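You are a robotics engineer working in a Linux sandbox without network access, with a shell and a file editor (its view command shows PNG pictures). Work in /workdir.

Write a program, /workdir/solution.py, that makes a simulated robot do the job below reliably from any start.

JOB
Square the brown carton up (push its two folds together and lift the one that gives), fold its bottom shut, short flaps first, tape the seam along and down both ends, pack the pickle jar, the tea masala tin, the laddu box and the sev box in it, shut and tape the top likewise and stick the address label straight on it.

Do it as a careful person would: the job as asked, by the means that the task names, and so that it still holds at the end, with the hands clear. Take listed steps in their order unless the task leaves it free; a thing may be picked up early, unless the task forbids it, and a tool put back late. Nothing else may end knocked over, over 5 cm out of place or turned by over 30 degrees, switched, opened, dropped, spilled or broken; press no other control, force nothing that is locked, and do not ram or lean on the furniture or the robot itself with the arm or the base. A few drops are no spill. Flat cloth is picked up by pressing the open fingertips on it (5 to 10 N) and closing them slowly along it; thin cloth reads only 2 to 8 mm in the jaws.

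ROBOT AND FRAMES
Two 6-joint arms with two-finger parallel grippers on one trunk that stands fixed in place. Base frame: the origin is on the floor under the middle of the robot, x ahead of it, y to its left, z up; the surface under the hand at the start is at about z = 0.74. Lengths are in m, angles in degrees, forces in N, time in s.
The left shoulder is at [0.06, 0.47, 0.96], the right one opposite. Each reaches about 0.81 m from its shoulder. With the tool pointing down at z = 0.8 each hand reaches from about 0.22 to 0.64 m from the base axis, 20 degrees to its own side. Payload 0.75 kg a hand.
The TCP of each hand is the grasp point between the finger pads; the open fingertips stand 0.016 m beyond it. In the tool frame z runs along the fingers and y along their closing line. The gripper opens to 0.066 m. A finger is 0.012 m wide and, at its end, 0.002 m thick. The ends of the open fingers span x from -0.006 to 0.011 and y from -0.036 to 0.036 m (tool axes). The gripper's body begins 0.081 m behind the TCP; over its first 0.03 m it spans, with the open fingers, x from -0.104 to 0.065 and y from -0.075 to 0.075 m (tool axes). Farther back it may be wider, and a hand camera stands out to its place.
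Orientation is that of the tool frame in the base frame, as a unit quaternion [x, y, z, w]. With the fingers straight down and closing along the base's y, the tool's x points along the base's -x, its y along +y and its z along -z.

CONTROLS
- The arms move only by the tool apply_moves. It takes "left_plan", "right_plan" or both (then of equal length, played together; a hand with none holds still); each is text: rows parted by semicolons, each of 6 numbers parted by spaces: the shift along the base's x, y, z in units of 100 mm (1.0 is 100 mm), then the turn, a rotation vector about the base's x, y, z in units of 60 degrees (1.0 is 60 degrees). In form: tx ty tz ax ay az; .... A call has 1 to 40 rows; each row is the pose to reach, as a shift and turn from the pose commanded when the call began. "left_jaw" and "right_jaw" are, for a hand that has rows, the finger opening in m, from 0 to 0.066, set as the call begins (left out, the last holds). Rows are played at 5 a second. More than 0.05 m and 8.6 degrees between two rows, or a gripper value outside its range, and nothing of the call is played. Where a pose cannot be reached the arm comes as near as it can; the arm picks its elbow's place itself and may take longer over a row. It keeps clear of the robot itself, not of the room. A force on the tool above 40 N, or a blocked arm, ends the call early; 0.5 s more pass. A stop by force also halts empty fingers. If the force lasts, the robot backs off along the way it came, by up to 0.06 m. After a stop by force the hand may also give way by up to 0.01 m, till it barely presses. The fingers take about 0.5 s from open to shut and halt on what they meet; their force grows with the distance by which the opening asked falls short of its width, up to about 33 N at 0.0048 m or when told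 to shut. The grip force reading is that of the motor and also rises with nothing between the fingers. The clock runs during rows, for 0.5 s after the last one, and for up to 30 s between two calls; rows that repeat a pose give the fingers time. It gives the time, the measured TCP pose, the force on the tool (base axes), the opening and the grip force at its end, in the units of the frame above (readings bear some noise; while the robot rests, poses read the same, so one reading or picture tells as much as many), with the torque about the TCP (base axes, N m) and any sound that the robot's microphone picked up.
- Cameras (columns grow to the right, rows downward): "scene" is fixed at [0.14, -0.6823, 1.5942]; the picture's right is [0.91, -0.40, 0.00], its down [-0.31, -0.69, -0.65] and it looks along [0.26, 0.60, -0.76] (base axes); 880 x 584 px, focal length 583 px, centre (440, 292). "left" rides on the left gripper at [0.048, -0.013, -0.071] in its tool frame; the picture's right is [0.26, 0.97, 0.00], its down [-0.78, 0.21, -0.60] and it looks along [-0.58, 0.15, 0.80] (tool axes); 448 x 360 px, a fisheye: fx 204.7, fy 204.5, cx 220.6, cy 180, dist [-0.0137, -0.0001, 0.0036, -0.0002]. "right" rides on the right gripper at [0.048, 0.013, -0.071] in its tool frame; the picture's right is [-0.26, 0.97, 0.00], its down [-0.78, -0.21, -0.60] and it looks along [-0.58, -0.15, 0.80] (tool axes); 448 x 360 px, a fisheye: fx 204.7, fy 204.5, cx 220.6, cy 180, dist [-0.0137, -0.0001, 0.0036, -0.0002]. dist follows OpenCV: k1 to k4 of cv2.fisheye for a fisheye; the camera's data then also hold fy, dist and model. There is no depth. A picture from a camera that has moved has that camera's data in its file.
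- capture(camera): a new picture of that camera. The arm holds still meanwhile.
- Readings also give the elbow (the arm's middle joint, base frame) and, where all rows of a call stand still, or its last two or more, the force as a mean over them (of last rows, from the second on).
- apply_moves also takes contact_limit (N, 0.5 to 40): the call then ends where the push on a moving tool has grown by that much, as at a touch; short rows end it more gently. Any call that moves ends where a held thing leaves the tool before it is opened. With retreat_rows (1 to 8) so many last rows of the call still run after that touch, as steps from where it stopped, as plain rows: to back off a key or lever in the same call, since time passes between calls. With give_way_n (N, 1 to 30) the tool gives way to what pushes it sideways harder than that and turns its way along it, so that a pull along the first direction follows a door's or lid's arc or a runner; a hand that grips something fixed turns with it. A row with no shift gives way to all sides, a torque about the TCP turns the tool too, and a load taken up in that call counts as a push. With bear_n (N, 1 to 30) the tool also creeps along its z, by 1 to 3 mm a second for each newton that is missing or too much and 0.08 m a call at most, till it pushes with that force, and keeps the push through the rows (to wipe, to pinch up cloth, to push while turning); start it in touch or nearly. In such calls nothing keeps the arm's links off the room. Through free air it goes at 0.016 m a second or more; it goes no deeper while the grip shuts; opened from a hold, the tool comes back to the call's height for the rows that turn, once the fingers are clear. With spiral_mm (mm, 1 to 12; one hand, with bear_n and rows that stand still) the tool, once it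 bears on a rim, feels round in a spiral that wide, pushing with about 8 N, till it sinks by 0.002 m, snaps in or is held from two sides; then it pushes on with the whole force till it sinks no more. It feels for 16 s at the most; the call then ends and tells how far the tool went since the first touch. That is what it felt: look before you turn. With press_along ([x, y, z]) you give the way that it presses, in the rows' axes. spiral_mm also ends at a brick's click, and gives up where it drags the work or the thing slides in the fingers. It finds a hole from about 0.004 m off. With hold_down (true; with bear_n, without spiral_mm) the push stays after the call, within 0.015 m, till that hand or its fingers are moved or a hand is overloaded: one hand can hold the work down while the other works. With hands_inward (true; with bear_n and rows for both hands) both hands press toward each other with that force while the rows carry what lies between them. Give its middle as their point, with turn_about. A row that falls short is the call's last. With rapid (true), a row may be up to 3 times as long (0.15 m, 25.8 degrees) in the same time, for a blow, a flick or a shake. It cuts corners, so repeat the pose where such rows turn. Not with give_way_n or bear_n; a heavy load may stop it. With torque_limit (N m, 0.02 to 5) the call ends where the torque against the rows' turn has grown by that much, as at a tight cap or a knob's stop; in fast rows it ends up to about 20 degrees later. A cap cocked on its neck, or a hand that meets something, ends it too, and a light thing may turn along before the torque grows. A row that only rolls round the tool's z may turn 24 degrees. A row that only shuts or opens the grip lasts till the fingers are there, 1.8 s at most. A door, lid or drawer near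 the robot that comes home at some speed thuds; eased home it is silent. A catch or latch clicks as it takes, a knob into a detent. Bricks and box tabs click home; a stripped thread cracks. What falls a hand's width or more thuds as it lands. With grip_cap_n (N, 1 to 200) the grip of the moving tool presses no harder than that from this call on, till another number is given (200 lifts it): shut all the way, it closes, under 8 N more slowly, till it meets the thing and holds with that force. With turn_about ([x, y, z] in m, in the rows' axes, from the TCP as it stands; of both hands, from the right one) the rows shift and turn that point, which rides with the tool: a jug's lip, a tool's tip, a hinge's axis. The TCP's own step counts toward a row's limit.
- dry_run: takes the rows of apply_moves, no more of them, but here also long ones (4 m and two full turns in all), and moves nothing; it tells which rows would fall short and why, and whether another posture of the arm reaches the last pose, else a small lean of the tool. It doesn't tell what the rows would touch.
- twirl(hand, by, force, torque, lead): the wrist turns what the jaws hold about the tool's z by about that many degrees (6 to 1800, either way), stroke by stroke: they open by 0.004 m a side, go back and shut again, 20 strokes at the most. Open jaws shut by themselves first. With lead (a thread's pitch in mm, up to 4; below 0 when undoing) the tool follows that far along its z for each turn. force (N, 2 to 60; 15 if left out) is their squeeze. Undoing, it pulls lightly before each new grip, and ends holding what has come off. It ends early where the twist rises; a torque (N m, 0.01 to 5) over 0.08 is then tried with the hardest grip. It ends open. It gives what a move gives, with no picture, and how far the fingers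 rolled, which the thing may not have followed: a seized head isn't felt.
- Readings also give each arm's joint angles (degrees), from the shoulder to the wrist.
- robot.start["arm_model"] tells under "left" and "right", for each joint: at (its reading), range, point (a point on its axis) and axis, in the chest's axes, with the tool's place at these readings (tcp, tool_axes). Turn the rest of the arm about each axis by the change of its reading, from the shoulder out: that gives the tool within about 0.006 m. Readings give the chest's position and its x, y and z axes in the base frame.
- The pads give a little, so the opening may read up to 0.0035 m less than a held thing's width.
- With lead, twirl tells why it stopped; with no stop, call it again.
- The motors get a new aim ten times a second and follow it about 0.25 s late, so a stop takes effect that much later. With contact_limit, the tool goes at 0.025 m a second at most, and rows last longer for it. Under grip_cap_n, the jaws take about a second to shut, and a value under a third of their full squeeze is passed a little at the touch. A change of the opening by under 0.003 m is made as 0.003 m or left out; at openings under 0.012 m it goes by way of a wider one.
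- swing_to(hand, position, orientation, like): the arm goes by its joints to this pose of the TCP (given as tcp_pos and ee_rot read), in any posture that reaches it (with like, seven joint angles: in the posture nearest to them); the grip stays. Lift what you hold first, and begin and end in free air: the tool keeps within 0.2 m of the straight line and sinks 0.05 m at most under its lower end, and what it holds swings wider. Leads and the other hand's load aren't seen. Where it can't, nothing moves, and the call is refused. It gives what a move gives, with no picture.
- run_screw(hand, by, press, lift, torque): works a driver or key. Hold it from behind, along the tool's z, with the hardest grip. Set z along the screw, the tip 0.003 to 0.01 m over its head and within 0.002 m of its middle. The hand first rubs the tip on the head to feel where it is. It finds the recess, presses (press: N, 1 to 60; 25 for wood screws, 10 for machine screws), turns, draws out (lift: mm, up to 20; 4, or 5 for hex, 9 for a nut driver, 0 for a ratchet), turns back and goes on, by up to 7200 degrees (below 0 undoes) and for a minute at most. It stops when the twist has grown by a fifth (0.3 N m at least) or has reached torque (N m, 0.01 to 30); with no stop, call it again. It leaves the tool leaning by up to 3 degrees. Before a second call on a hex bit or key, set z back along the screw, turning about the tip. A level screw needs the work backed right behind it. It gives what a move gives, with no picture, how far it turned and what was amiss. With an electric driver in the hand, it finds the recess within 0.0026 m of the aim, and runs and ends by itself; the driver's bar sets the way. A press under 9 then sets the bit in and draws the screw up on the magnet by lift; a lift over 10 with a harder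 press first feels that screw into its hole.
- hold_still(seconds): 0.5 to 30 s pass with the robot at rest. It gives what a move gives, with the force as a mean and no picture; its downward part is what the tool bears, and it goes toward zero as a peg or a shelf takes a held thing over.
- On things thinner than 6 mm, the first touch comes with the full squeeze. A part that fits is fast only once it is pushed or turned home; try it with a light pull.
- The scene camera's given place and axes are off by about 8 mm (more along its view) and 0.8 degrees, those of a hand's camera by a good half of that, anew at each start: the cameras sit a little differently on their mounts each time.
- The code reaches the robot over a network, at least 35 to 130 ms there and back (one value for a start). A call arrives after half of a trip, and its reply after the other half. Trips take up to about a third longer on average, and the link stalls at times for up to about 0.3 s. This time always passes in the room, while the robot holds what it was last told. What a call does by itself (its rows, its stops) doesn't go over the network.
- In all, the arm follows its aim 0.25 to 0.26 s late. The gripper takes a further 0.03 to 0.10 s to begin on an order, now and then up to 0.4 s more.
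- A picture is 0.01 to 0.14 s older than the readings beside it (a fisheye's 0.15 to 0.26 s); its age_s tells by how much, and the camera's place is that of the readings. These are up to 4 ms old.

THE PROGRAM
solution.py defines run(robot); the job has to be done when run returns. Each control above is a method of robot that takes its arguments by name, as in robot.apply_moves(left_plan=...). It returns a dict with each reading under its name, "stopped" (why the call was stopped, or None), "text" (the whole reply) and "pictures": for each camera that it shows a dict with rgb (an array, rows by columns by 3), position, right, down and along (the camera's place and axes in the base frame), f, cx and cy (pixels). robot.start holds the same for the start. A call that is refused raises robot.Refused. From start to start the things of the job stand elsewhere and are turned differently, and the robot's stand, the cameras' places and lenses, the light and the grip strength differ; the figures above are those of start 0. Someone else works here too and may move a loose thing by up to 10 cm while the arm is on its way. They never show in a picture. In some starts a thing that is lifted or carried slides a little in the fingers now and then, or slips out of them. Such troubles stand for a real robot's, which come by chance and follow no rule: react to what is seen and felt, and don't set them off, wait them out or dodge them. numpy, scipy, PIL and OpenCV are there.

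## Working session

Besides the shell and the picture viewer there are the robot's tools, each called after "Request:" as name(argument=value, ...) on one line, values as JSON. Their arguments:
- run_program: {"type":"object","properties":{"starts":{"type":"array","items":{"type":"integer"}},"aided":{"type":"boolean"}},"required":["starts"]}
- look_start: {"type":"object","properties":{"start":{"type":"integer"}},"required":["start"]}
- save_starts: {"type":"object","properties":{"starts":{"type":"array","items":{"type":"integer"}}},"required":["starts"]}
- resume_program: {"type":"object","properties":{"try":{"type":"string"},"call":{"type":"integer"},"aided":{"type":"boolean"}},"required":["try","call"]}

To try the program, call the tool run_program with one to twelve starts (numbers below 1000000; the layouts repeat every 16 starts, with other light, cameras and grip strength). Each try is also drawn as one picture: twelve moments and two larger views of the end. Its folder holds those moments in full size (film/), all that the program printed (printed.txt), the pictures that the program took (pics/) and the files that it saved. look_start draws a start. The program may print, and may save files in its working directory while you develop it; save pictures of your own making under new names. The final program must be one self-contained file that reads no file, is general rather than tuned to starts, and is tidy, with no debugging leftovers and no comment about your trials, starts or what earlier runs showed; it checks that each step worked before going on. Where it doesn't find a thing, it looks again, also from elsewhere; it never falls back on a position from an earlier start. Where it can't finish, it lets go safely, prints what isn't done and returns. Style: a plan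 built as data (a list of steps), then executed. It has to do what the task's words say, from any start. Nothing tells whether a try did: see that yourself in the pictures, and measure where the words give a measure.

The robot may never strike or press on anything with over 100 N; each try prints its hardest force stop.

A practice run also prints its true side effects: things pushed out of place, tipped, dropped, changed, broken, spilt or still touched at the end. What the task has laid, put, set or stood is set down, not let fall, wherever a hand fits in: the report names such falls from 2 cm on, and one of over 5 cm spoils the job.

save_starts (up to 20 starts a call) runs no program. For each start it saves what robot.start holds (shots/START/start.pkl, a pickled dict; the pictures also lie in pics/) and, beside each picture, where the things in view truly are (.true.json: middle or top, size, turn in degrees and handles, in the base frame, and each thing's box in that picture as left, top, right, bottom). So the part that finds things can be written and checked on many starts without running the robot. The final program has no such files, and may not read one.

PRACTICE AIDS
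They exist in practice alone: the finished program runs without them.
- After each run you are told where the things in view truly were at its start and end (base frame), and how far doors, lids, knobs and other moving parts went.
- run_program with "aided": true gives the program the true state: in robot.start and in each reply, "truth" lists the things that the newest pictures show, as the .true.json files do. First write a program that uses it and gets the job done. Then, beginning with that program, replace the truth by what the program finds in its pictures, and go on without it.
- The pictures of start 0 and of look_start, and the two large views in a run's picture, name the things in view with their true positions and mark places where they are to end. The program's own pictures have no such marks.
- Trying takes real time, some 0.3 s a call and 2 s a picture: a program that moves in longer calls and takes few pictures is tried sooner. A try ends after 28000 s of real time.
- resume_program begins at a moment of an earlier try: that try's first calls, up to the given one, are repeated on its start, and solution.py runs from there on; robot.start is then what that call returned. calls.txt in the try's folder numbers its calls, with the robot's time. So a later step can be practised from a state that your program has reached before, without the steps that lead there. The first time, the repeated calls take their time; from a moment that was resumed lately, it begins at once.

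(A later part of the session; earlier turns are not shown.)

```bash
cd /workdir; cat src/i_square.py
```

```text
# ---------------------------------------------------------------- squaring up

# The corner's angle, the share of the first squeeze that is kept up there and how far the right hand leads upward.
OPENING = ((8, 1.0, 0.004), (14, 0.85, 0.003), (22, 0.65, 0.002), (30, 0.5, 0.001),
           (42, 0.3, 0.0), (55, 0.15, -0.001), (65, 0.1, -0.003), (74, 0.08, -0.006))


class Folds:
    """Poses of the hands at the two folds of the lying carton: shut fingers on the left, one pad on the right."""

    def __init__(self, carton, shift=0.0):
        self.first = carton
        self.frame = flat_pose(carton.x, carton.y, carton.yaw) @ Pose(X * (shift - self.middle(carton.corner)))

    @staticmethod
    def middle(corner):
        return (LENGTH + WIDTH * cos_sin(corner)[0]) / 2

    def carton(self, corner):
        x, y, _ = self.frame @ (X * self.middle(corner))
        return self.first.but(x=x, y=y, corner=corner)

    def hand(self, hand, option, corner, push, rise, shut=False):
        """A hand that is swayed along the fold leads with the lowest corner of its tip."""
        across, sway, flip, lean = option
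        c, s = cos_sin(corner)
        if hand == "left":
            tip, offset = vec(push, across, 0.0032), 0.002
        else:
            span = vec(LENGTH + WIDTH * c, 0, WIDTH * s)
            tip, offset = span - push * unit(span) + vec(0, across, BOARD), -0.002 if shut else 0.033
            lean += 19 * ramp(corner, 25, 90)
        R = turn(X, sway) @ turn(Y, -SIDE[hand] * lean) @ turn(Z, 12 * np.sign(sway) * SIDE[hand])
        tip = tip + rise * Z + R @ vec(-offset, 0.006 * np.sign(sway), 0)
        return self.frame @ tool(tip, R @ -Z, R @ X * flip).ahead(-0.016)


def up_the_wall(corner):
    """The push and the rise that put the left tip against the middle of the left wall."""
    c, s = cos_sin(corner)
    return 0.06 * c - BOARD / s, 0.06 * s


def plan_opening(job, carton):
    """The room that the hands have at the folds, how they are to stand there and how far to slide the open carton."""
    def worth(shift):
        folds = Folds(carton, shift)
        return min(0.03, *(job.carton_room(folds.carton(a)) for a in (74, 134))) - 0.1 * abs(folds.carton(90).y) - 0.02 * shift
    shift = max(np.linspace(0, 0.14, 15), key=worth)
    folds, slid = Folds(carton), Folds(carton, shift)

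    def legs(hand, *option):
        poses = [folds.hand(hand, option, carton.corner, -0.015, rise) for rise in (0.06, 0.001)]
        poses += [folds.hand(hand, option, corner, 0, 0) for corner in (carton.corner, 40, 74)]
        poses += [slid.hand(hand, option, corner, *(up_the_wall(corner) if hand == "left" else (0, 0)))
                  for corner in (74, 98, 130)[:2 + (hand == "right")]]
        return [Leg(poses, 0.066 * (hand == "right"), PANELS + ("table",))]

    def cost(across, sway, flip, lean):
        return 1e-4 * abs(sway) + 0.05 * abs(across) + (0.002 + 0.001 * abs(sway)) * (lean == 27)
    pairs = product(*(job.ranked(hand, list(product(np.linspace(-0.032, 0.032, 5), range(-30, 31, 15), (-1, 1), leans)), legs, cost)
                      for hand, leans in zip(HANDS, ((32, 27), [11]))))
    best = dict(zip(HANDS, max(pairs, key=lambda pair: sum(min(worth, 0.004) + 0.1 * worth for worth, _ in pair)
                               - 2 * (pair[0][1][0] - pair[1][1][0]) ** 2)))
    LOG('  open', round(shift, 3), [(round(b[0], 4), b[1], explain(job, h, legs(h, *b[1]))) for h, b in best.items()])
    return min(worth for worth, _ in best.values()), {hand: best[hand][1] for hand in HANDS}, shift


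def shove_flat(job, distance):
    """Pushes the lying carton that far along its length with shut fingers."""
    hand = "left" if distance > 0 else "right"
    start, folds = job.carton.corner, Folds(job.carton)

    def legs(hand, *option):
        places = ((-0.016, 0.06), (-0.016, 0), (abs(distance) - 0.002, 0), (abs(distance) - 0.014, 0.06))
        poses = [folds.hand(hand, option, start, push, rise - 0.003 * (hand == "right"), True) for push, rise in places]
        return [Leg(poses, 0.0, PANELS + ("table",))]
    job.park(other(hand))
    options = product(np.linspace(-0.1, 0.1, 7), (-20, 0, 20), (-1, 1), (20, 8, -4))
    option = job.choose(hand, options, legs, lambda across, sway, flip, lean: 0.1 * abs(across) + 1e-4 * (abs(sway) + 20 - lean))
    above, down, there, away = legs(hand, *option)[0].poses
    job.travel(**{hand: above}, jaws={hand: 0.0}, rest=2)
    job.confirm_carton(hand)
    job.move(**{hand: down.shifted(0.012 * Z)}, speed=0.08, rest=1)
    job.move(**{hand: [down, there]}, speed=0.04, rest=1, free=False)
    job.move(**{hand: away}, speed=0.1)
    job.look(Folds(job.carton, distance).carton(start), job.carton)


def clear_folds(job):
    """Shoves the lying carton till both hands have room at its folds. Returns the plan for opening it."""
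    for _ in range(3):
        plans = {}
        for distance in (0, -0.02, 0.02, -0.035, 0.035, -0.05, 0.05):
            carton = Folds(job.carton, distance).carton(job.carton.corner)
            if not distance or job.carton_room(carton) > min(0.005, job.carton_room(job.carton)):
                plans[distance] = plan_opening(job, carton)
                if plans[distance][0] > (0.005 if distance else -0.003):
                    break
        distance = max(plans, key=lambda distance: plans[distance][0] + 0.004 * (distance == 0))
        if not distance and plans[0][0] > CRAMPED:
            return plans[0][1:]
        if distance:
            shove_flat(job, distance)
    raise Failure("the hands have no room at the folds")


class Opening:
    """The two hands at the folds. seat is where their readings put the folds, lag how far their orders have to lead."""

    def __init__(self, job, options):
        self.job, self.options, self.start, self.folds = job, options, job.carton.corner, Folds(job.carton)
        self.along = self.folds.frame.R[:, 0]
        self.seat, self.lag = ({hand: np.zeros(3) for hand in HANDS} for _ in range(2))

    def at(self, hand, corner, push, rise, share=0.0):
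        return self.folds.hand(hand, self.options[hand], corner, push, rise).shifted(self.seat[hand] + share * self.lag[hand])

    def both(self, push, rise):
        return {hand: self.at(hand, self.start, push, rise, 1.0) for hand in HANDS}

    def miss(self, hand, corner, rise=0.0):
        return self.job.pose(hand).p - self.at(hand, corner, 0, rise).p

    def slack(self, corner):
        """How much nearer to each other the hands are than the folds would be at that corner."""
        return (self.miss("left", corner) - self.miss("right", corner)) @ self.along

    def feel_heights(self):
        """Touches the table beside the left fold, and the top of the right fold, which tips down on the table."""
        job, spots = self.job, {"left": (-0.016, -0.0012), "right": (0.012, -0.0005)}

        def above(height, hands=HANDS):
            return {hand: self.at(hand, self.start, spots[hand][0], spots[hand][1] + height) for hand in hands}
        job.move(**above(0.012), speed=0.08, rest=1)
        for depth in np.linspace(0.001, 0.011, 5):
            hands = [hand for hand in HANDS if job.force(hand)[2] < 8]
            if hands:
                job.move(**above(-depth, hands), speed=0.04, rest=1, free=False)
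        self.seat = {hand: self.miss(hand, self.start, spots[hand][1])[2] * Z for hand in HANDS}
        LOG('  level', [round(self.seat[h][2], 4) for h in HANDS], job.fold_offset)
        self.seat["right"] += job.fold_offset * Z
        job.move(**above(0.014), speed=0.06)

    def come_near(self):
        """Sets the tips just before the folds, on the level of their hinges."""
        for _ in range(4):
            self.job.move(**self.both(-0.016, 0.01), speed=0.06, rest=1)
            self.job.move(**self.both(-0.014, 0.001), speed=0.03, rest=1)
            self.job.move(**self.both(-0.005, 0.0), speed=0.03, rest=1, free=False)
            misses = {hand: self.miss(hand, self.start)[2] for hand in HANDS}
            LOG('  misses', np.round(list(misses.values()), 4))
            if abs(misses["right"]) < 0.0012 and misses["left"] < 0.0018 and self.job.force("left")[2] < 9:
                return
            self.lag["right"] -= 0.8 * misses["right"] * Z
            self.lag["left"] -= (0.8 * misses["left"] if self.job.force("left")[2] < 9 else -0.0015) * Z

    def squeeze(self):
        """Pushes the folds hard together; once the pad bears, it lifts a little. Returns whether it has a hold."""
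        job, rise = self.job, 0.0
        for step in range(14):
            job.move(left=self.at("left", self.start, 0, 0, 1.0), right=self.at("right", self.start, 0, rise, 1.0),
                     speed=0.04, rest=1, free=False)
            force, misses = job.force("right") @ self.along, {"left": self.miss("left", self.start),
                                                             "right": self.miss("right", self.start, rise)}
            LOG('  squeeze', round(force, 1), round(self.slack(self.start), 4), [(m @ self.folds.frame.R * 1000).round(1) for m in misses.values()])
            if self.slack(self.start) > 0.016:
                return False
            if force > 21:
                break
            if np.linalg.norm(job.force("left")) < min(force + 6, 24):
                self.lag["left"] -= 0.7 * misses["left"]
            self.lag["right"] -= 0.6 * (misses["right"] - misses["right"] @ self.along * self.along) + 0.006 * self.along
            rise += 0.002 * (force > 8)
        for hand, miss in misses.items():
            self.seat[hand] += miss @ self.along * self.along
            self.lag[hand] -= miss @ self.along * self.along
        return True

    def follow(self, rows, **manner):
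        self.job.move(left=[self.at("left", corner, 0, 0, share) for corner, share, _ in rows],
                      right=[self.at("right", corner, 0, rise, share) for corner, share, rise in rows],
                      speed=0.04, rest=1, free=False, **manner)

    def lift(self):
        """Takes the right fold up and round till the carton is all but square."""
        if self.start < 6:
            self.feel_heights()
        self.come_near()
        if self.start >= 6:
            self.lag = {hand: self.lag[hand] + SIDE[hand] * 0.016 * self.along for hand in HANDS}
        elif not self.squeeze():
            self.job.fold_offset -= 0.0025
            raise Failure("the pad went over the fold")
        rows = [row for row in OPENING if row[0] > self.start]
        first = [row for row in rows if row[0] <= 30] or rows[:1]
        self.follow(first)
        slack = self.slack(first[-1][0])
        LOG('  opened', round(slack, 4), self.miss("right", first[-1][0]).round(4))
        if not -0.0065 < slack < 0.011:
            self.job.fold_offset += 0.002 if slack < 0 else -0.0015
            if slack < 0:
                self.follow([(corner, 0.2, 0.0) for corner in np.linspace(first[-1][0], self.start + 1, 4)[1:]])
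            raise Failure("the fold did not give")
        if len(rows) > len(first):
            self.follow(rows[len(first):], contact_limit=22)


def open_flat(job):
    """Pushes the folds together and lifts the right one till the carton leans the other way."""
    options, shift = clear_folds(job)
    opening = Opening(job, options)
    job.travel(**opening.both(-0.015, 0.06), jaws={"left": 0.0, "right": 0.066}, rest=2)
    job.confirm_carton(*HANDS)
    opening = Opening(job, options)
    opening.lift()
    at = opening.at
    job.move(left=[at("left", 74, -0.003, 0.012), at("left", 74, *up_the_wall(74))], speed=0.05, free=False)
    opening.folds = Folds(job.carton, shift)
    corners = (74, 82, 90, 98)
    job.move(left=[at("left", corner, *up_the_wall(corner)) for corner in corners],
             right=[at("right", corner, 0.001, -0.006) for corner in corners], speed=0.05, rest=1, free=False)
    job.note_carton(opening.folds.carton(98))
    job.move(left=at("left", 98, -0.035, 0.085), speed=0.1)
    job.park("left")
    job.move(right=[at("right", corner, 0, -0.006) for corner in np.linspace(104, 128, 5)], speed=0.04, free=False)
    job.wait(6)
    job.move(right=[at("right", corner, 0, rise) for corner, rise in ((120, 0), (110, 0), (100, 0), (92, 0.003), (88, 0.04))],
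             speed=0.05, rest=1)
    job.look(opening.folds.carton(88), opening.folds.carton(25))


def set_corners(job, seconds):
    """Leans the lying carton well past square with a fingertip on top, so that it springs back to square."""
    carton, folds = job.carton, Folds(job.carton)

    def at(corner, sink, lean, sway, flip):
        tip = vec(0.175, 0, BOARD) + (WIDTH + BOARD - sink) * vec(cos_sin(corner)[0], 0, cos_sin(corner)[1])
        return folds.frame @ tool(tip, turn(X, sway) @ turn(Y, lean) @ -Z, Y * flip).ahead(-0.016)

    def legs(hand, *option):
        return [Leg([at(*place, *option) for place in ((carton.corner, -0.03), (110, -0.04), (134, 0))], 0.0, PANELS)]
    options = list(product((24, 12, 36, 0), (0, 15, 30), (1, -1)))
    choices = {hand: job.ranked(hand, options, legs, lambda lean, sway, flip: 2e-4 * (abs(lean - 24) + sway))[0] for hand in HANDS}
    LOG('  corners', choices)
    hand = "right" if choices["right"][0] > CRAMPED else "left"
    option = choices[hand][1]
    job.park(other(hand))
    job.travel(**{hand: at(carton.corner, -0.03, *option)}, jaws={hand: 0.0}, rest=1)
    job.move(**{hand: at(carton.corner, -0.008, *option)}, speed=0.05, rest=1)
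    job.move(**{hand: [at(corner, 0.004, *option) for corner in np.linspace(carton.corner, 134, 8)]}, speed=0.05, free=False)
    job.wait(seconds)
    job.move(**{hand: [at(corner, 0, *option) for corner in np.linspace(134, 115, 4)] + [at(110, -0.04, *option)]}, speed=0.06)
    job.look(folds.carton(90))


def square_up(job):
    if job.carton.corner < 65:
        open_flat(job)
    for seconds in (5, 12, 25):
        if 65 <= job.carton.corner < 87:
            set_corners(job, seconds)
    if abs(job.carton.corner - 90) > 6:
        raise Failure("the carton isn't square")
```

```bash
cd /workdir; awk '/^== 2 /,0' runs/085_start48/log.txt | cut -c1-220 | head -150
```

```text
== 2 square the carton up [40] sim 61 real 115
  open 0.0 [((0.0176), ((0.016), 0, -1, 32), ''), ((-0.0238), ((0.016), 0, -1, 11), '<-22 L0@1 ball6 tape gun>')]
  open 0.0 [((0.0125), ((0.016), 0, -1, 27), ''), ((-0.0099), ((0.032), 0, -1, 11), '<-8 L0@1 ball6 tape gun>')]
  open 0.0 [((0.0189), ((0.0), 0, -1, 32), ''), ((-0.0252), ((0.0), 0, -1, 11), '<-25 L0@1 ball1 tape gun>')]
  open 0.0 [((0.017), ((0.0), 0, -1, 27), ''), ((-0.0031), ((0.0), 0, -1, 11), '<-2 L0@1 ball7 tape gun>')]
  open 0.0 [((0.017), ((0.0), 0, -1, 27), ''), ((0.0082), ((0.0), 0, -1, 11), '')]
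   mv 41 ('l', [1, -1, 6, 0, 0, 0], [3, -1, 0])
  choose shove_flat right 0.007 ((-0.1), 0, -1, -4) 
   mv 42 ('r', [-2, 0, 2, 0, 0, 1], [0, 0, 2])
  track [43] (471 -90 -77.8 th2.0 n0 f0 l0 r0 R90) q0.67 0.2s true (480 -90 -79.1 th2.0 n0 f0 l0 r0 R90)
   mv 44 ('r', [-2, -1, 0, 0, 0, 0], [0, 1, 2])
   mv 45 ('r', [2, 1, 0, 0, 0, 0], [-3, -3, 0])
   mv 46 ('r', [4, 1, 1, 0, 0, 0], [0, 0, -1])
  choose vantage left 0.0197 (0, 0, 150, 0) 
  choose vantage right 0.0197 (0, 0, -150, 0) 
   mv 47 ('l', [-2, 1, -7, 1, 0, 0], [-3, 3, 0]) ('r', [0, 2, 0, 0, 0, 0], [1, 0, 0])
  track [49] (491 -62 -87.2 th1.4 n0 f0 l0 r0 R90) q0.77 0.4s true (495 -60 -87.8 th2.0 n0 f0 l0 r0 R90)
  open 0.0 [((0.0049), ((-0.032), 0, -1, 27), ''), ((-0.0037), ((-0.032), 15, -1, 11), '<0 L0@1 ball3 tape gun>')]
  open 0.02 [((0.0037), ((-0.032), 0, -1, 27), ''), ((0.0092), ((-0.032), 15, -1, 11), '')]
  open 0.04 [((0.0046), ((-0.016), 0, -1, 27), ''), ((0.0177), ((-0.016), 0, -1, 11), '')]
  open 0.05 [((0.0054), ((0.0), 0, -1, 27), ''), ((0.0176), ((0.0), 15, -1, 11), '')]
   mv 50 ('l', [1, -2, 8, 0, -1, -1], [3, -1, 1])
  choose shove_flat right 0.0101 ((-0.06666666666666668), 0, -1, -4) 
   mv 51 ('r', [0, -2, 0, -1, 0, 0], [-3, -1, 0])
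  track [52] (487 -60 -87.0 th1.4 n0 f0 l0 r0 R90) q0.89 0.2s true (495 -60 -87.9 th2.0 n0 f0 l0 r-0 R90)
   mv 53 ('r', [-4, -1, -2, 0, 0, 0], [1, 1, 2])
   mv 54 ('r', [1, 1, -1, 0, 0, 0], [-3, -4, 1])
   mv 55 ('r', [1, 0, -1, 0, 0, 0], [4, 2, -2])
  choose vantage left 0.0197 (0, 0, 150, 0) 
  choose vantage right 0.0197 (0, 0, -150, 0) 
   mv 56 ('l', [-1, 2, -7, 0, 1, 0], [-3, 2, 0]) ('r', [3, 5, 0, 1, 0, 0], [1, 1, -1])
  track [58] (508 -25 -93.7 th1.5 n0 f0 l0 r0 R90) q0.84 0.4s true (512 -23 -94.3 th2.0 n0 f0 l0 r-0 R90)
  open 0.05 [((0.0047), ((-0.016), 0, -1, 27), ''), ((0.0166), ((-0.016), 15, -1, 11), '')]
   mv 59 ('l', [-1, 1, -1, 0, 0, 1], [-4, 0, 0]) ('r', [-3, -6, -4, -1, 1, 0], [1, 0, 1])
  track [61] (504 -24 -93.6 th1.5 n0 f0 l0 r0 R90) q0.47 0.3s true (512 -23 -94.2 th2.0 n0 f0 l0 r0 R90)
   mv 62 ('l', [-2, 2, 0, 0, 0, 0], [1, 0, 2]) ('r', [0, 2, 2, 0, 0, 0], [-3, -3, 2])
   mv 63 ('l', [2, -1, 4, 0, -1, 0], [-6, 2, 5]) ('r', [-1, -2, -1, 0, 0, 0], [0, 1, 2])
   mv 64 ('l', [4, -2, 6, 0, -1, 0], [-6, 4, 9]) ('r', [-1, -2, 1, 0, 0, 0], [-1, -1, 5])
   mv 65 ('r', [-1, -2, 3, 0, 0, 0], [-4, -2, 11])
   mv 66 ('l', [6, -3, 11, -1, -1, 1], [-7, 4, 14])
  level [(0.0023), (-0.0027)] 0.0
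   mv 67 ('l', [0, -2, -1, 0, 0, 0], [4, -2, -3]) ('r', [-3, -4, -3, 0, 1, 0], [1, 1, -3])
   mv 68 ('l', [0, 0, 1, 0, 0, 0], [4, -2, -2]) ('r', [2, 1, 3, 1, -1, 0], [3, 3, -1])
   mv 69 ('l', [0, -1, 1, 0, 0, 0], [-4, 1, 1]) ('r', [0, 2, 0, 0, 0, 0], [-3, -2, 2])
   mv 70 ('l', [0, 1, 0, 0, 0, 0], [-5, 2, 2]) ('r', [0, 0, 0, 0, 0, -1], [-2, -2, 1])
  misses [-0.0005  0.0001]
   mv 71 ('l', [0, 1, -1, 0, 0, 0], [-3, 2, 2]) ('r', [0, -1, 0, 0, 0, 0], [-3, -2, 1])
  squeeze 2.6 -0.0016 [array([-0.6, -0.5, -0.7]), array([ 1. , -0.4, -0.2])]
   mv 72 ('l', [0, 1, -1, 0, 0, 0], [-4, 4, 1]) ('r', [1, -3, 0, 0, 0, 0], [-3, -4, 1])
  squeeze 4.3 0.0018 [array([-1.1,  0.1, -0.8]), array([-2.9,  1.5,  0.2])]
   mv 73 ('l', [0, 3, -2, 0, 0, 0], [-4, 5, 1]) ('r', [3, -8, 0, -1, 0, 0], [-4, -8, 3])
  squeeze 7.9 0.0023 [array([-1.6, -0.1, -0.6]), array([-3.9,  2.8, -0.4])]
   mv 74 ('l', [1, 5, -2, 0, 0, 0], [-4, 8, 4]) ('r', [5, -13, -1, -1, 0, -1], [-5, -12, 5])
  squeeze 12.7 0.0028 [array([-2.8,  0.6, -0.8]), array([-5.6,  3.8, -0.5])]
   mv 75 ('l', [3, 9, -3, 1, 0, 0], [-4, 10, 3]) ('r', [7, -16, -3, -1, 0, -1], [-5, -13, 4])
  squeeze 13.1 0.0032 [array([-4.8,  2.4, -0.8]), array([-8. ,  3.3, -2.7])]
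   mv 76 ('l', [6, 13, -3, 1, 0, 1], [-1, 12, 5]) ('r', [8, -21, -6, -2, 1, -1], [-3, -16, 0])
  squeeze 15.9 0.0033 [array([-6. ,  3. , -0.9]), array([-9.3,  2.7, -3.7])]
   mv 77 ('l', [8, 17, -4, 1, 0, 1], [1, 13, 7]) ('r', [10, -26, -8, -3, 1, -1], [-4, -19, 0])
  squeeze 19.0 0.0041 [array([-6.1,  3.2, -0.9]), array([-10.2,   3.5,  -3.2])]
   mv 78 ('l', [11, 22, -5, 1, 0, 1], [4, 14, 6]) ('r', [13, -32, -9, -3, 1, -1], [-4, -22, 0])
  squeeze 22.2 0.0042 [array([-6.7,  3.5, -1.1]), array([-10.9,   4.3,  -3.1])]
   mv 79 ('l', [5, 13, -4, 1, 0, 1], [3, 6, -2]) ('r', [11, -13, 1, -1, 0, -1], [0, -6, 0])
  opened 0.0008 [0.0065 0.0026 0.0048]
   mv 80 ('l', [0, 5, -2, 0, 0, 0], [3, 1, -2]) ('r', [5, 0, 6, 1, -1, 0], [-5, -6, 6])
   mv 81 ('l', [3, 3, -3, 1, 0, 0], [0, 3, -2])
   mv 82 ('l', [8, 12, -1, 1, 0, 1], [5, 6, 2]) ('r', [9, -5, 7, 0, -1, -1], [-3, -8, 9])
   mv 83 ('l', [1, 1, -2, 0, 0, 0], [4, -3, -2])
   mv 84 ('l', [3, -2, 7, -1, 0, 0], [2, 0, 0])
   mv 85 ('r', [6, 6, 16, 2, -2, 0], [0, 1, 9])
   mv 87 ('r', [5, -1, 0, 0, 0, -1], [0, 0, -2])
  choose vantage left 0.0198 (0, 0, 150, 0) 
  choose vantage right 0.0198 (0, 0, -150, 0) 
   mv 88 ('l', [-2, -2, -6, 1, 0, 0], [-2, 3, 0]) ('r', [-2, 3, 2, 0, 1, 1], [0, 0, -2])
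  track [90] (504 -16 -92.7 th76.5 n0 f0 l0 r0 R90) q0.64 0.4s true (510 -12 -93.2 th75.3 n1 f0 l0 r0 R90)
  corners {'left': ((-0.15693124995580604), (0, 30, -1)), 'right': ((0.0058503356866877595), (24, 15, -1))}
   mv 91 ('l', [3, 2, 8, 0, -1, 0], [3, 0, 0])
   mv 92 ('r', [-2, -4, -7, 0, 1, 0], [1, 0, 2])
   mv 93 ('r', [-2, 2, 1, 0, 0, 0], [0, 0, 1])
   mv 94 ('r', [3, 11, 31, 3, -2, 0], [-2, 1, 13])
   mv 96 ('r', [3, 1, 1, 0, 0, 0], [0, 0, -2])
  choose vantage left 0.0198 (0, 0, 150, 0) 
  choose vantage right 0.0198 (0, 0, -150, 0) 
   mv 97 ('l', [-3, 0, -7, 0, 1, 0], [-3, 3, -1]) ('r', [1, -2, 1, -1, 0, -1], [4, 3, 1])
  track [99] (504 -17 -92.5 th76.6 n0 f0 l0 r0 R90) q0.57 0.8s true (509 -12 -93.2 th75.3 n0 f0 l0 r0 R90)
  corners {'left': ((-0.15734781344670679), (0, 30, -1)), 'right': ((0.005762005718785659), (24, 15, -1))}
   mv 100 ('l', [1, 1, 7, 0, -1, 0], [3, 0, 1])
   mv 101 ('r', [-1, -1, -1, 0, 1, 0], [1, 0, 2])
   mv 102 ('r', [-3, 1, -1, 0, 0, 1], [0, 1, 2])
   mv 103 ('r', [2, 13, 30, 3, -3, 0], [-2, 1, 13])
   mv 105 ('r', [2, 1, 1, 0, 0, 0], [0, 0, -2])
  choose vantage left 0.0198 (0, 0, 150, 0) 
  choose vantage right 0.0198 (0, 0, -150, 0) 
   mv 106 ('l', [0, -1, -7, 0, 1, 0], [-3, 4, 0]) ('r', [2, -1, 1, -1, 0, -1], [4, 4, 1])
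  track [108] (504 -17 -92.4 th77.2 n0 f0 l0 r0 R90) q0.58 0.7s true (509 -14 -92.9 th75.3 n0 f0 l0 r0 R90)
  corners {'left': ((-0.15721195694809253), (0, 30, -1)), 'right': ((0.005454125425925801), (24, 15, -1))}
   mv 109 ('l', [1, 1, 7, 0, -1, -1], [4, -1, 0])
   mv 110 ('r', [-1, -1, -3, 0, 1, 1], [1, 0, 2])
   mv 111 ('r', [-2, 1, 0, 0, 0, 0], [0, 0, 2])
   mv 112 ('r', [3, 11, 31, 3, -3, 0], [-2, 3, 13])
   mv 114 ('r', [2, 1, 2, 0, -1, 0], [0, 0, -2])
  choose vantage left 0.0198 (0, 0, 150, 0) 
  choose vantage right 0.0198 (0, 0, -150, 0) 
   mv 115 ('l', [-1, 0, -7, 0, 1, 0], [-4, 2, -1]) ('r', [2, -2, 2, -1, 0, -1], [4, 4, 0])
  track [117] (504 -21 -92.4 th77.4 n0 f0 l0 r0 R90) q0.64 0.6s true (509 -17 -93.0 th75.3 n0 f0 l-0 r0 R90)
!! [117] attempt 0 Failure("the carton isn't square") [('square_up', 1635)]
  (again)
   mv 119 ('l', [0, 0, 0, 0, 0, 0], [-3, 2, 0]) ('r', [0, 0, 0, 0, 0, 0], [3, 3, 0])
   mv 120 ('l', [2, 2, -1, 0, 0, 0], [1, 0, -1]) ('r', [3, 2, 2, 0, -1, 0], [0, 0, -2])
   mv 121 ('l', [-2, -1, 7, 0, -1, 0], [4, 0, 0])
   mv 122 ('r', [-3, 0, 6, 0, 0, 0], [4, 1, 1])
  choose vantage left 0.0198 (0, 0, 150, 0) 
  choose vantage right 0.0198 (0, 0, -150, 0) 
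   mv 123 ('l', [-1, 0, -8, 0, 1, 0], [-4, 4, 0]) ('r', [-1, 3, -9, 0, 0, 0], [-4, -3, 0])
  track [125] (503 -21 -92.1 th76.2 n0 f0 l0 r0 R90) q0.66 0.3s true (509 -17 -93.0 th75.3 n0 f0 l-0 r0 R90)
  corners {'left': ((-0.16033047189166602), (0, 30, -1)), 'right': ((0.00595591967812776), (24, 15, -1))}
   mv 126 ('l', [1, 0, 9, 0, -1, 0], [4, -1, 1])
   mv 127 ('r', [0, -5, -2, 0, 2, 0], [1, 1, 1])
   mv 128 ('r', [-1, 1, 0, 0, 0, 0], [2, 1, 1])
   mv 129 ('r', [2, 11, 31, 3, -3, 0], [-1, 2, 12])
   mv 131 ('r', [2, 1, 1, 0, 0, 0], [-1, 0, -2])
  choose vantage left 0.0198 (0, 0, 150, 0) 
  choose vantage right 0.0198 (0, 0, -150, 0) 
   mv 132 ('l', [-1, 1, -7, 1, 1, 0], [-2, 4, 0]) ('r', [2, -1, 2, -1, 0, 0], [3, 4, 1])
  track [134] (503 -21 -92.3 th77.3 n0 f0 l0 r0 R90) q0.60 0.4s true (508 -18 -92.9 th75.3 n0 f0 l-0 r0 R90)
  corners {'left': ((-0.15927648111406942), (0, 30, -1)), 'right': ((0.005352228992305715), (24, 15, -1))}
   mv 135 ('l', [1, -1, 7, 0, -1, 0], [3, 0, 0])
   mv 136 ('r', [-2, -1, -3, 0, 1, 0], [0, 0, 0])
   mv 137 ('r', [-2, 2, -1, 0, 0, 0], [0, 1, 1])
   mv 138 ('r', [2, 11, 31, 3, -2, 0], [-2, 2, 13])
   mv 140 ('r', [3, 1, 3, 0, 0, 0], [1, 1, -2])
  choose vantage left 0.0198 (0, 0, 150, 0) 
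  choose vantage right 0.0198 (0, 0, -150, 0) 
   mv 141 ('l', [-1, 1, -6, 0, 0, 0], [-3, 3, 0]) ('r', [1, -1, 1, -1, 0, -1], [4, 4, 1])
  track [143] (503 -23 -92.3 th77.0 n0 f0 l0 r0 R90) q0.59 0.3s true (508 -19 -92.7 th75.3 n0 f0 l-0 r0 R90)
  corners {'left': ((-0.16011454238490053), (0, 30, -1)), 'right': ((0.005498061835017482), (24, 15, -1))}
   mv 144 ('l', [0, -1, 6, 0, 0, 0], [4, 0, 0])
   mv 145 ('r', [-2, -1, -2, 1, 1, 1], [0, 2, 1])
   mv 146 ('r', [-2, 1, -1, -1, 0, 0], [0, 0, 2])
   mv 147 ('r', [2, 13, 31, 3, -3, 0], [-2, 2, 13])
   mv 149 ('r', [2, 2, 1, 0, 0, 0], [0, 0, -2])
  choose vantage left 0.0198 (0, 0, 150, 0) 
  choose vantage right 0.0198 (0, 0, -150, 0) 
   mv 150 ('l', [0, -1, -7, 0, 0, 0], [-4, 2, -1]) ('r', [2, -2, 2, -1, 0, 0], [3, 3, -1])
  track [152] (501 -27 -91.7 th76.2 n0 f0 l0 r0 R90) q0.61 0.3s true (507 -22 -92.7 th75.3 n0 f0 l-0 r0 R90)
!! [152] attempt 1 Failure("the carton isn't square") [('square_up', 1635)]
  (again)
   mv 154 ('l', [0, 0, 0, 0, 0, 0], [-2, 2, 0]) ('r', [0, 0, 0, 0, 0, 0], [3, 3, -1])
   mv 155 ('l', [3, 3, 0, 0, 0, 0], [0, 0, -2]) ('r', [3, 2, 2, 0, 0, 0], [0, 0, -3])
   mv 156 ('l', [-2, 0, 7, 0, 0, 0], [3, -1, 1])
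```

```bash
cd /workdir; for d in runs/08[0-5]_start*; do echo "$d: $(awk '/^== 2 /,/^== 3 /' $d/log.txt | grep -E '^  track|corners|!!' | sed -E 's/.*true \([-0-9]+ [-0-9]+ [-0-9.]+ (th[0-9.]+).*/\1/; s/.*corners.*/C/; s/!!.*/!!/' | tr '\n' ' ' | cut -c1-150)"; done
```

```text
runs/080_start11: 
runs/081_start0: th2.0 th2.0 th2.0 th83.0 C th91.4 
runs/081_start10: th2.0 th83.3 C th89.6 
runs/081_start11: th2.0 th2.0 th2.0 th85.4 C th91.2 
runs/081_start12: th2.0 th2.0 th2.0 th83.1 C th91.5 
runs/081_start14: th2.0 th85.6 C th91.7 
runs/081_start2: th2.0 th80.3 C th90.8 
runs/081_start3: th2.0 th84.8 C th91.6 
runs/081_start4: th2.0 th81.6 C th91.3 
runs/081_start6: th2.0 th86.5 C th91.8 
runs/081_start9: th2.0 th84.1 C th91.2 
runs/082_start2: 
runs/083_start1: th2.0 th78.5 C th91.2 
runs/083_start11: th2.0 th2.0 th2.0 th86.8 C th91.7 
runs/083_start12: th2.0 th2.0 th2.0 th79.6 C th91.2 
runs/083_start13: th2.0 th2.0 th2.0 th84.5 C th91.5 
runs/083_start14: th2.0 th86.7 C th91.8 
runs/083_start15: th2.0 th88.3 
runs/083_start3: th2.0 th84.2 C th91.0 
runs/083_start5: th2.0 th83.2 C th91.6 
runs/083_start6: th2.0 th86.1 C th91.8 
runs/083_start7: th2.0 th89.5 
runs/083_start8: th2.0 th86.3 C th91.8 
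runs/084_start32: th2.0 th2.0 th2.0 th84.5 C th91.0 
runs/084_start34: th2.0 th83.1 C th90.2 
runs/084_start35: th2.0 th82.9 C th91.5 
runs/084_start36: th2.0 th35.5 !! th35.5 th35.5 th27.5 !! th27.5 th27.5 th76.5 C th91.0 
runs/084_start37: th2.0 th85.3 C th91.7 
runs/084_start38: th2.0 th77.3 C th91.1 
runs/084_start39: th2.0 th83.5 C th91.5 
runs/084_start41: th2.0 !! th2.0 th2.0 th81.7 C th89.7 
runs/084_start42: th2.0 th83.6 C th91.2 
runs/084_start44: th2.0 th2.0 th2.0 th77.1 C th91.3 
runs/084_start45: th2.0 th2.0 th2.0 th81.9 C th90.9 
runs/084_start46: th2.0 th85.8 C th91.8 
runs/085_start33: th2.0 th78.2 C th91.2 
runs/085_start38: th2.0 th83.8 C th91.6 
runs/085_start40: th2.0 th85.4 C th91.7 
runs/085_start43: th2.0 th2.0 th2.0 th84.1 C th91.6 
runs/085_start44: th2.0 th2.0 th2.0 th76.6 C th91.1 
runs/085_start45: th2.0 th2.0 th2.0 th83.5 C th91.4 
runs/085_start47: th2.0 th88.9 
runs/085_start48: th2.0 th2.0 th2.0 th2.0 th2.0 th75.3 C th75.3 C th75.3 C th75.3 !! th75.3 C th75.3 C th75.3 C th75.3 !! th75.3 C th75.3 C th75.3 C th75.3 !! th75.3 C 
runs/085_start49: th2.0 th88.8 
runs/085_start52: th2.0 th2.0 th2.0 th77.6 C th91.1 
runs/085_start58: th2.0 th99.2 th99.2 th90.9 th90.9 th90.9 th90.9 !! th72.7 th72.7 th72.7 th72.7 th72.7 th72.7 !! th72.7 th72.7 th72.7 th72.7 th72.7 th72.7 !! th72.7 th
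runs/085_start61: th2.0 th2.0 th2.0 th83.5 C th91.4 
```

```bash
cd /workdir; awk '/^== 2 /,0' runs/085_start58/log.txt | cut -c1-200 | sed -n 1,75p; ls runs/085_start58 runs/085_start58/film
```

```text
== 2 square the carton up [40] sim 65 real 112
  open 0.0 [((0.0156), ((0.032), -15, -1, 32), ''), ((0.011), ((0.032), -15, -1, 11), '')]
   mv 41 ('l', [-1, 3, -3, 1, 0, 0], [-3, 3, 0]) ('r', [-1, 4, -1, 1, 0, 0], [-4, -2, 1])
  track [43] (415 -137 -70.4 th2.0 n0 f0 l0 r0 R90) q0.50 0.3s true (412 -139 -71.8 th2.0 n0 f0 l0 r-0 R90)
   mv 44 ('l', [0, 1, 0, 0, 0, 0], [-3, 2, 2]) ('r', [-3, -2, -2, 0, 0, 0], [1, 0, 2])
   mv 45 ('l', [1, 1, 0, 0, 0, 0], [-3, 4, 1]) ('r', [1, 0, 2, 0, 0, 0], [-4, -2, 2])
   mv 46 ('l', [1, 1, 1, 0, 0, 0], [-4, 6, 5]) ('r', [1, 1, 3, 0, 0, 0], [-3, -1, 2])
   mv 47 ('l', [1, 0, 4, 0, 0, 0], [-7, 10, 10]) ('r', [1, 1, 3, 0, 0, 0], [-2, -1, 1])
   mv 48 ('r', [2, 1, 5, 0, 0, 0], [-4, -3, 3])
   mv 49 ('r', [2, 1, 7, 0, 0, 0], [-5, -3, 8])
  level [(-0.0023), (-0.0041)] 0.0
   mv 50 ('l', [0, 1, 0, 0, 0, 0], [2, -2, -3]) ('r', [1, 1, 5, 0, 0, 0], [-1, -1, -2])
   mv 51 ('l', [1, -2, 5, 0, -1, 0], [-1, 3, 1]) ('r', [-1, -3, -2, 0, 0, 0], [0, 1, 1])
   mv 52 ('l', [-1, 0, -2, 0, 0, 0], [-6, 7, 9]) ('r', [1, 2, -2, 0, 0, 0], [-4, 0, 0])
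   mv 53 ('l', [0, 1, -1, 0, 0, 0], [-6, 8, 8]) ('r', [0, 0, -2, 0, 0, 0], [4, 1, 0])
  misses [-0.001  -0.0017]
   mv 54 ('l', [0, 1, -3, 0, 0, 0], [3, -4, -2]) ('r', [-1, -4, 1, 0, 0, 0], [2, 1, -3])
   mv 55 ('l', [-1, 0, -2, 0, 0, 0], [-2, 3, 2]) ('r', [1, 5, 0, 0, 0, 1], [-5, -2, 1])
   mv 56 ('l', [-1, 0, 0, 0, 0, 0], [-2, 3, 2]) ('r', [-2, -1, -2, 0, 0, 0], [4, 2, 0])
  misses [ 0.0008 -0.001 ]
   mv 57 ('l', [0, 0, 0, 0, 0, 0], [-3, 2, 2]) ('r', [-2, -1, -2, 0, 0, 0], [3, 1, 0])
  squeeze -0.0 -0.0011 [array([-0.4, -0.2,  0.8]), array([ 0.7, -2.3, -1.1])]
   mv 58 ('l', [0, 0, 1, 0, 0, 0], [-2, 3, 3]) ('r', [0, -2, 0, 0, 0, 0], [-3, -2, 1])
  squeeze 0.7 0.0042 [array([-0.2, -0.1,  1. ]), array([-4.4,  1.2,  1.8])]
   mv 59 ('l', [0, 0, 1, 0, 0, 0], [-4, 6, 4]) ('r', [3, -7, -2, 0, 0, -1], [4, -2, 1])
  squeeze 3.7 0.0044 [array([ 0.1, -0.1,  0.9]), array([-4.3,  0.7, -1. ])]
   mv 60 ('l', [0, 0, 2, 0, 0, 0], [-5, 7, 5]) ('r', [4, -13, -3, -1, 0, -1], [6, -5, 3])
  squeeze 7.0 0.0048 [array([0.3, 0. , 1. ]), array([-4.6,  0.1, -1.7])]
   mv 61 ('l', [0, 0, 3, 0, 0, 0], [-5, 8, 6]) ('r', [6, -18, -4, -1, 0, -2], [5, -9, 0])
  squeeze 9.9 0.0051 [array([0.2, 0.5, 0.9]), array([-4.8, -0.6, -1.9])]
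   mv 62 ('l', [1, 1, 2, 0, 0, 0], [-4, 7, 6]) ('r', [7, -23, -6, -2, 0, -2], [3, -12, -1])
  squeeze 12.4 0.0057 [array([-0.5,  1.2, -0.5]), array([-6.2, -1. , -1.9])]
   mv 63 ('l', [2, 2, 2, 0, 0, 0], [-3, 10, 13]) ('r', [9, -28, -4, -2, 0, -3], [3, -13, -3])
  squeeze 13.7 0.0062 [array([-0.6,  1.3, -0.6]), array([-6.8,  0.6,  0.5])]
   mv 64 ('l', [2, 3, 1, 0, 0, 0], [-2, 10, 11]) ('r', [14, -30, 2, -2, -1, -3], [6, -17, -1])
  squeeze 18.1 0.0074 [array([-1.1,  1.4, -0.7]), array([-8.5,  4.1,  6.6])]
   mv 65 ('l', [3, 4, 0, 0, 0, 0], [-4, 12, 10]) ('r', [18, -35, 4, -2, -2, -3], [10, -18, 1])
  squeeze 20.0 0.0073 [array([-1.3,  1.5, -0.7]), array([-8.6,  3.9,  4.4])]
   mv 66 ('l', [4, 6, 0, 0, 0, 0], [-6, 14, 11]) ('r', [22, -40, 4, -2, -2, -4], [12, -18, 0])
  squeeze 20.6 0.0073 [array([-1.7,  1.5, -0.7]), array([-9. ,  3.5,  1.7])]
   mv 67 ('l', [4, 7, -1, 0, 0, 0], [-7, 17, 12]) ('r', [24, -46, 2, -2, -2, -4], [13, -18, -1])
  squeeze 21.3 0.0071 [array([-1.6,  1.5, -0.8]), array([-8.7,  1.6, -1. ])]
   mv 68 ('l', [2, 6, -1, 0, 0, 0], [-3, 8, 3]) ('r', [13, -18, 5, -1, -1, -2], [2, -10, 1])
  opened 0.0014 [0.0019 0.0048 0.0045]
   mv 69 ('l', [0, 4, -1, 0, 1, 0], [1, 0, -3]) ('r', [7, -3, 8, 0, -1, -1], [2, -2, 0])
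   mv 70 ('l', [-1, 1, -2, 0, 0, 0], [-1, 2, -3])
   mv 71 ('l', [7, 6, 3, 0, 0, 1], [2, 6, 0]) ('r', [12, -12, 8, -1, -1, -2], [-4, -13, 12])
   mv 72 ('l', [1, 0, 2, 0, 0, 0], [2, -3, -1])
   mv 73 ('l', [4, -4, 7, -1, 0, -1], [3, -1, 1])
   mv 74 ('r', [0, 6, 9, 1, -1, 0], [-3, 0, 7])
   mv 76 ('r', [4, -2, 2, 0, 0, -1], [0, 1, -3])
  choose vantage left 0.0198 (0, 0, 150, 0) 
  choose vantage right 0.0197 (0, 0, -150, 0) 
   mv 77 ('l', [-5, -1, -10, 1, 0, 0], [-2, 3, 0]) ('r', [-3, 0, 3, 0, 0, 0], [3, 3, 0])
  track [79] (368 -105 -69.0 th102.7 n0 f0 l0 r0 R90) q0.05 0.5s true (348 -118 -78.2 th99.2 n0 f0 l0 r-0 R90) tilt 37
  track [79] (363 -103 -72.2 th87.8 n0 f0 l0 r0 R90) q0.07 0.4s true (348 -118 -78.2 th99.2 n0 f0 l0 r-0 R90) tilt 37
  choose vantage left 0.0187 (0, 0, 60, 0) 
  choose vantage right 0.0196 (0, 0, -150, 0) 
   mv 80 ('l', [4, 3, -1, 2, 0, 1], [-5, 4, -1]) ('r', [5, 0, -5, 0, 0, 0], [-4, -3, -3])
  track [82] (397 -131 34.3 th84.8 n0 f0 l0 r0 R90) q0.09 0.9s true (384 -129 -61.0 th90.9 n2 f0 l0 r-0 R90) tilt 38
  track [82] (399 -122 -49.4 th89.7 n0 f0 l0 r0 R90) q0.12 1.4s true (384 -129 -61.0 th90.9 n2 f0 l0 r-0 R90) tilt 38
  choose vantage left 0.0193 (0, 0, -150, 0) 
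  choose vantage right 0.0188 (0, 0, 90, 0) 
   mv 83 ('l', [2, -1, 2, 1, 2, -1], [0, 0, 3]) ('r', [-5, 0, 4, -1, 1, 1], [0, 0, 2])
  track [85] (390 -122 -66.6 th94.5 n0 f0 l0 r0 R90) q0.09 1.0s true (336 -127 -81.6 th90.9 n1 f0 l0 r0 R-180) tilt 57
  track [85] (395 -123 25.2 th88.9 n0 f0 l0 r0 R90) q0.09 1.0s true (336 -127 -81.6 th90.9 n1 f0 l0 r0 R-180) tilt 57
!! [85] attempt 0 Failure("the carton can't be made out") [('square_up', 1630), ('open_flat', 1601), ('look', 1261)]
  (again)
   mv 87 ('l', [0, 0, 0, 0, 0, 0], [-1, 1, 1]) ('r', [0, 0, 0, 0, 0, 0], [0, 0, 1])
   mv 88 ('l', [-3, -3, 5, -1, 0, 0], [1, 0, -2]) ('r', [1, 2, 4, 1, 0, 0], [0, 0, -2])
   mv 89 ('l', [0, 1, 6, 0, 0, 0], [4, -1, 1])
   mv 90 ('r', [1, 1, 0, -1, 0, 0], [0, -1, -3])
  choose vantage left 0.0198 (0, 0, 150, 0) 
  choose vantage right 0.0197 (0, 0, -150, 0) 
   mv 91 ('l', [-2, 2, -10, 0, 1, 0], [-2, 4, -1]) ('r', [-2, -1, -6, 0, 1, 0], [-2, -3, 0])
runs/085_start58:
calls.txt
film
film.png
log.pkl
log.txt
pics
printed.txt
solution.py
state_0.pkl
state_30.pkl
state_40.pkl
v

runs/085_start58/film:
00_0s.png
01_16s.png
02_38s.png
03_56s.png
04_75s.png
05_92s.png
06_110s.png
07_140s.png
08_172s.png
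09_209s.png
10_250s.png
11_281s.png
```

```bash
cd /workdir; ls runs/085_start58/v | head -40; python3 - <<'E'
from PIL import Image
import glob
fs=['runs/085_start58/film/05_92s.png','runs/085_start58/film/06_110s.png','runs/085_start58/film/07_140s.png']
v=sorted(glob.glob('runs/085_start58/v/007[89]*')+glob.glob('runs/085_start58/v/008[12]*'))
print(v)
ims=[Image.open(f).convert('RGB') for f in fs]
print([i.size for i in ims])
E
```

```text
0001_scene.pkl
0002_right.pkl
0005_right.pkl
0007_right.pkl
0009_right.pkl
0011_right.pkl
0013_right.pkl
0015_right.pkl
0017_right.pkl
0020_left.pkl
0022_left.pkl
0024_left.pkl
0026_left.pkl
0028_left.pkl
0030_left.pkl
0032_left.pkl
0034_findlad.pkl
0034_findpic.pkl
0034_findsev.pkl
0034_findtea.pkl
0034_left.pkl
0036_findsev.pkl
0036_left.pkl
0038_right.pkl
0040_findadd.pkl
0040_findtap.pkl
0040_right.pkl
0042_left.pkl
0043_right.pkl
0043_track.pkl
0078_left.pkl
0079_right.pkl
0079_track.pkl
0081_left.pkl
0082_right.pkl
0082_track.pkl
0084_left.pkl
0085_right.pkl
0085_track.pkl
0092_left.pkl
['runs/085_start58/v/0078_left.pkl', 'runs/085_start58/v/0079_right.pkl', 'runs/085_start58/v/0079_track.pkl', 'runs/085_start58/v/0081_left.pkl', 'runs/085_start58/v/0082_right.pkl', 'runs/085_start58/v/0082_track.pkl']
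[(640, 400), (640, 400), (640, 400)]
```

```bash
cd /workdir; ls runs/085_start58/pics | head -60; sed -n 70,82p runs/085_start58/calls.txt | cut -c1-160; python3 - <<'E'
from PIL import Image
import glob
fs=['runs/085_start58/film/05_92s.png','runs/085_start58/film/06_110s.png','runs/085_start58/film/07_140s.png','runs/085_start58/film/08_172s.png']
ims=[Image.open(f).convert('RGB') for f in fs]
s=Image.new('RGB',(1280,800))
for k,i in enumerate(ims): s.paste(i,(640*(k%2),400*(k//2)))
s.save('/tmp/a.png')
E
```

```text
000_left.json
000_left.png
000_right.json
000_right.png
000_scene.json
000_scene.png
001_scene.json
001_scene.png
002_right.json
002_right.png
006_right.json
006_right.png
008_right.json
008_right.png
011_right.json
011_right.png
013_right.json
013_right.png
016_right.json
016_right.png
018_right.json
018_right.png
020_right.json
020_right.png
025_left.json
025_left.png
027_left.json
027_left.png
030_left.json
030_left.png
032_left.json
032_left.png
034_left.json
034_left.png
037_left.json
037_left.png
040_left.json
040_left.png
042_left.json
042_left.png
045_left.json
045_left.png
047_right.json
047_right.png
049_right.json
049_right.png
052_left.json
052_left.png
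053_right.json
053_right.png
097_left.json
097_left.png
098_right.json
098_right.png
100_left.json
100_left.png
101_right.json
101_right.png
104_left.json
104_left.png
70 104.8 s apply_moves
71 106.7 s apply_moves
72 107.7 s apply_moves
73 110.5 s apply_moves
74 113.0 s apply_moves
75 119.6 s hold_still
76 123.4 s apply_moves
77 127.2 s apply_moves
78 127.2 s capture
79 127.3 s capture
80 132.3 s apply_moves
81 132.4 s capture
82 132.4 s capture
```

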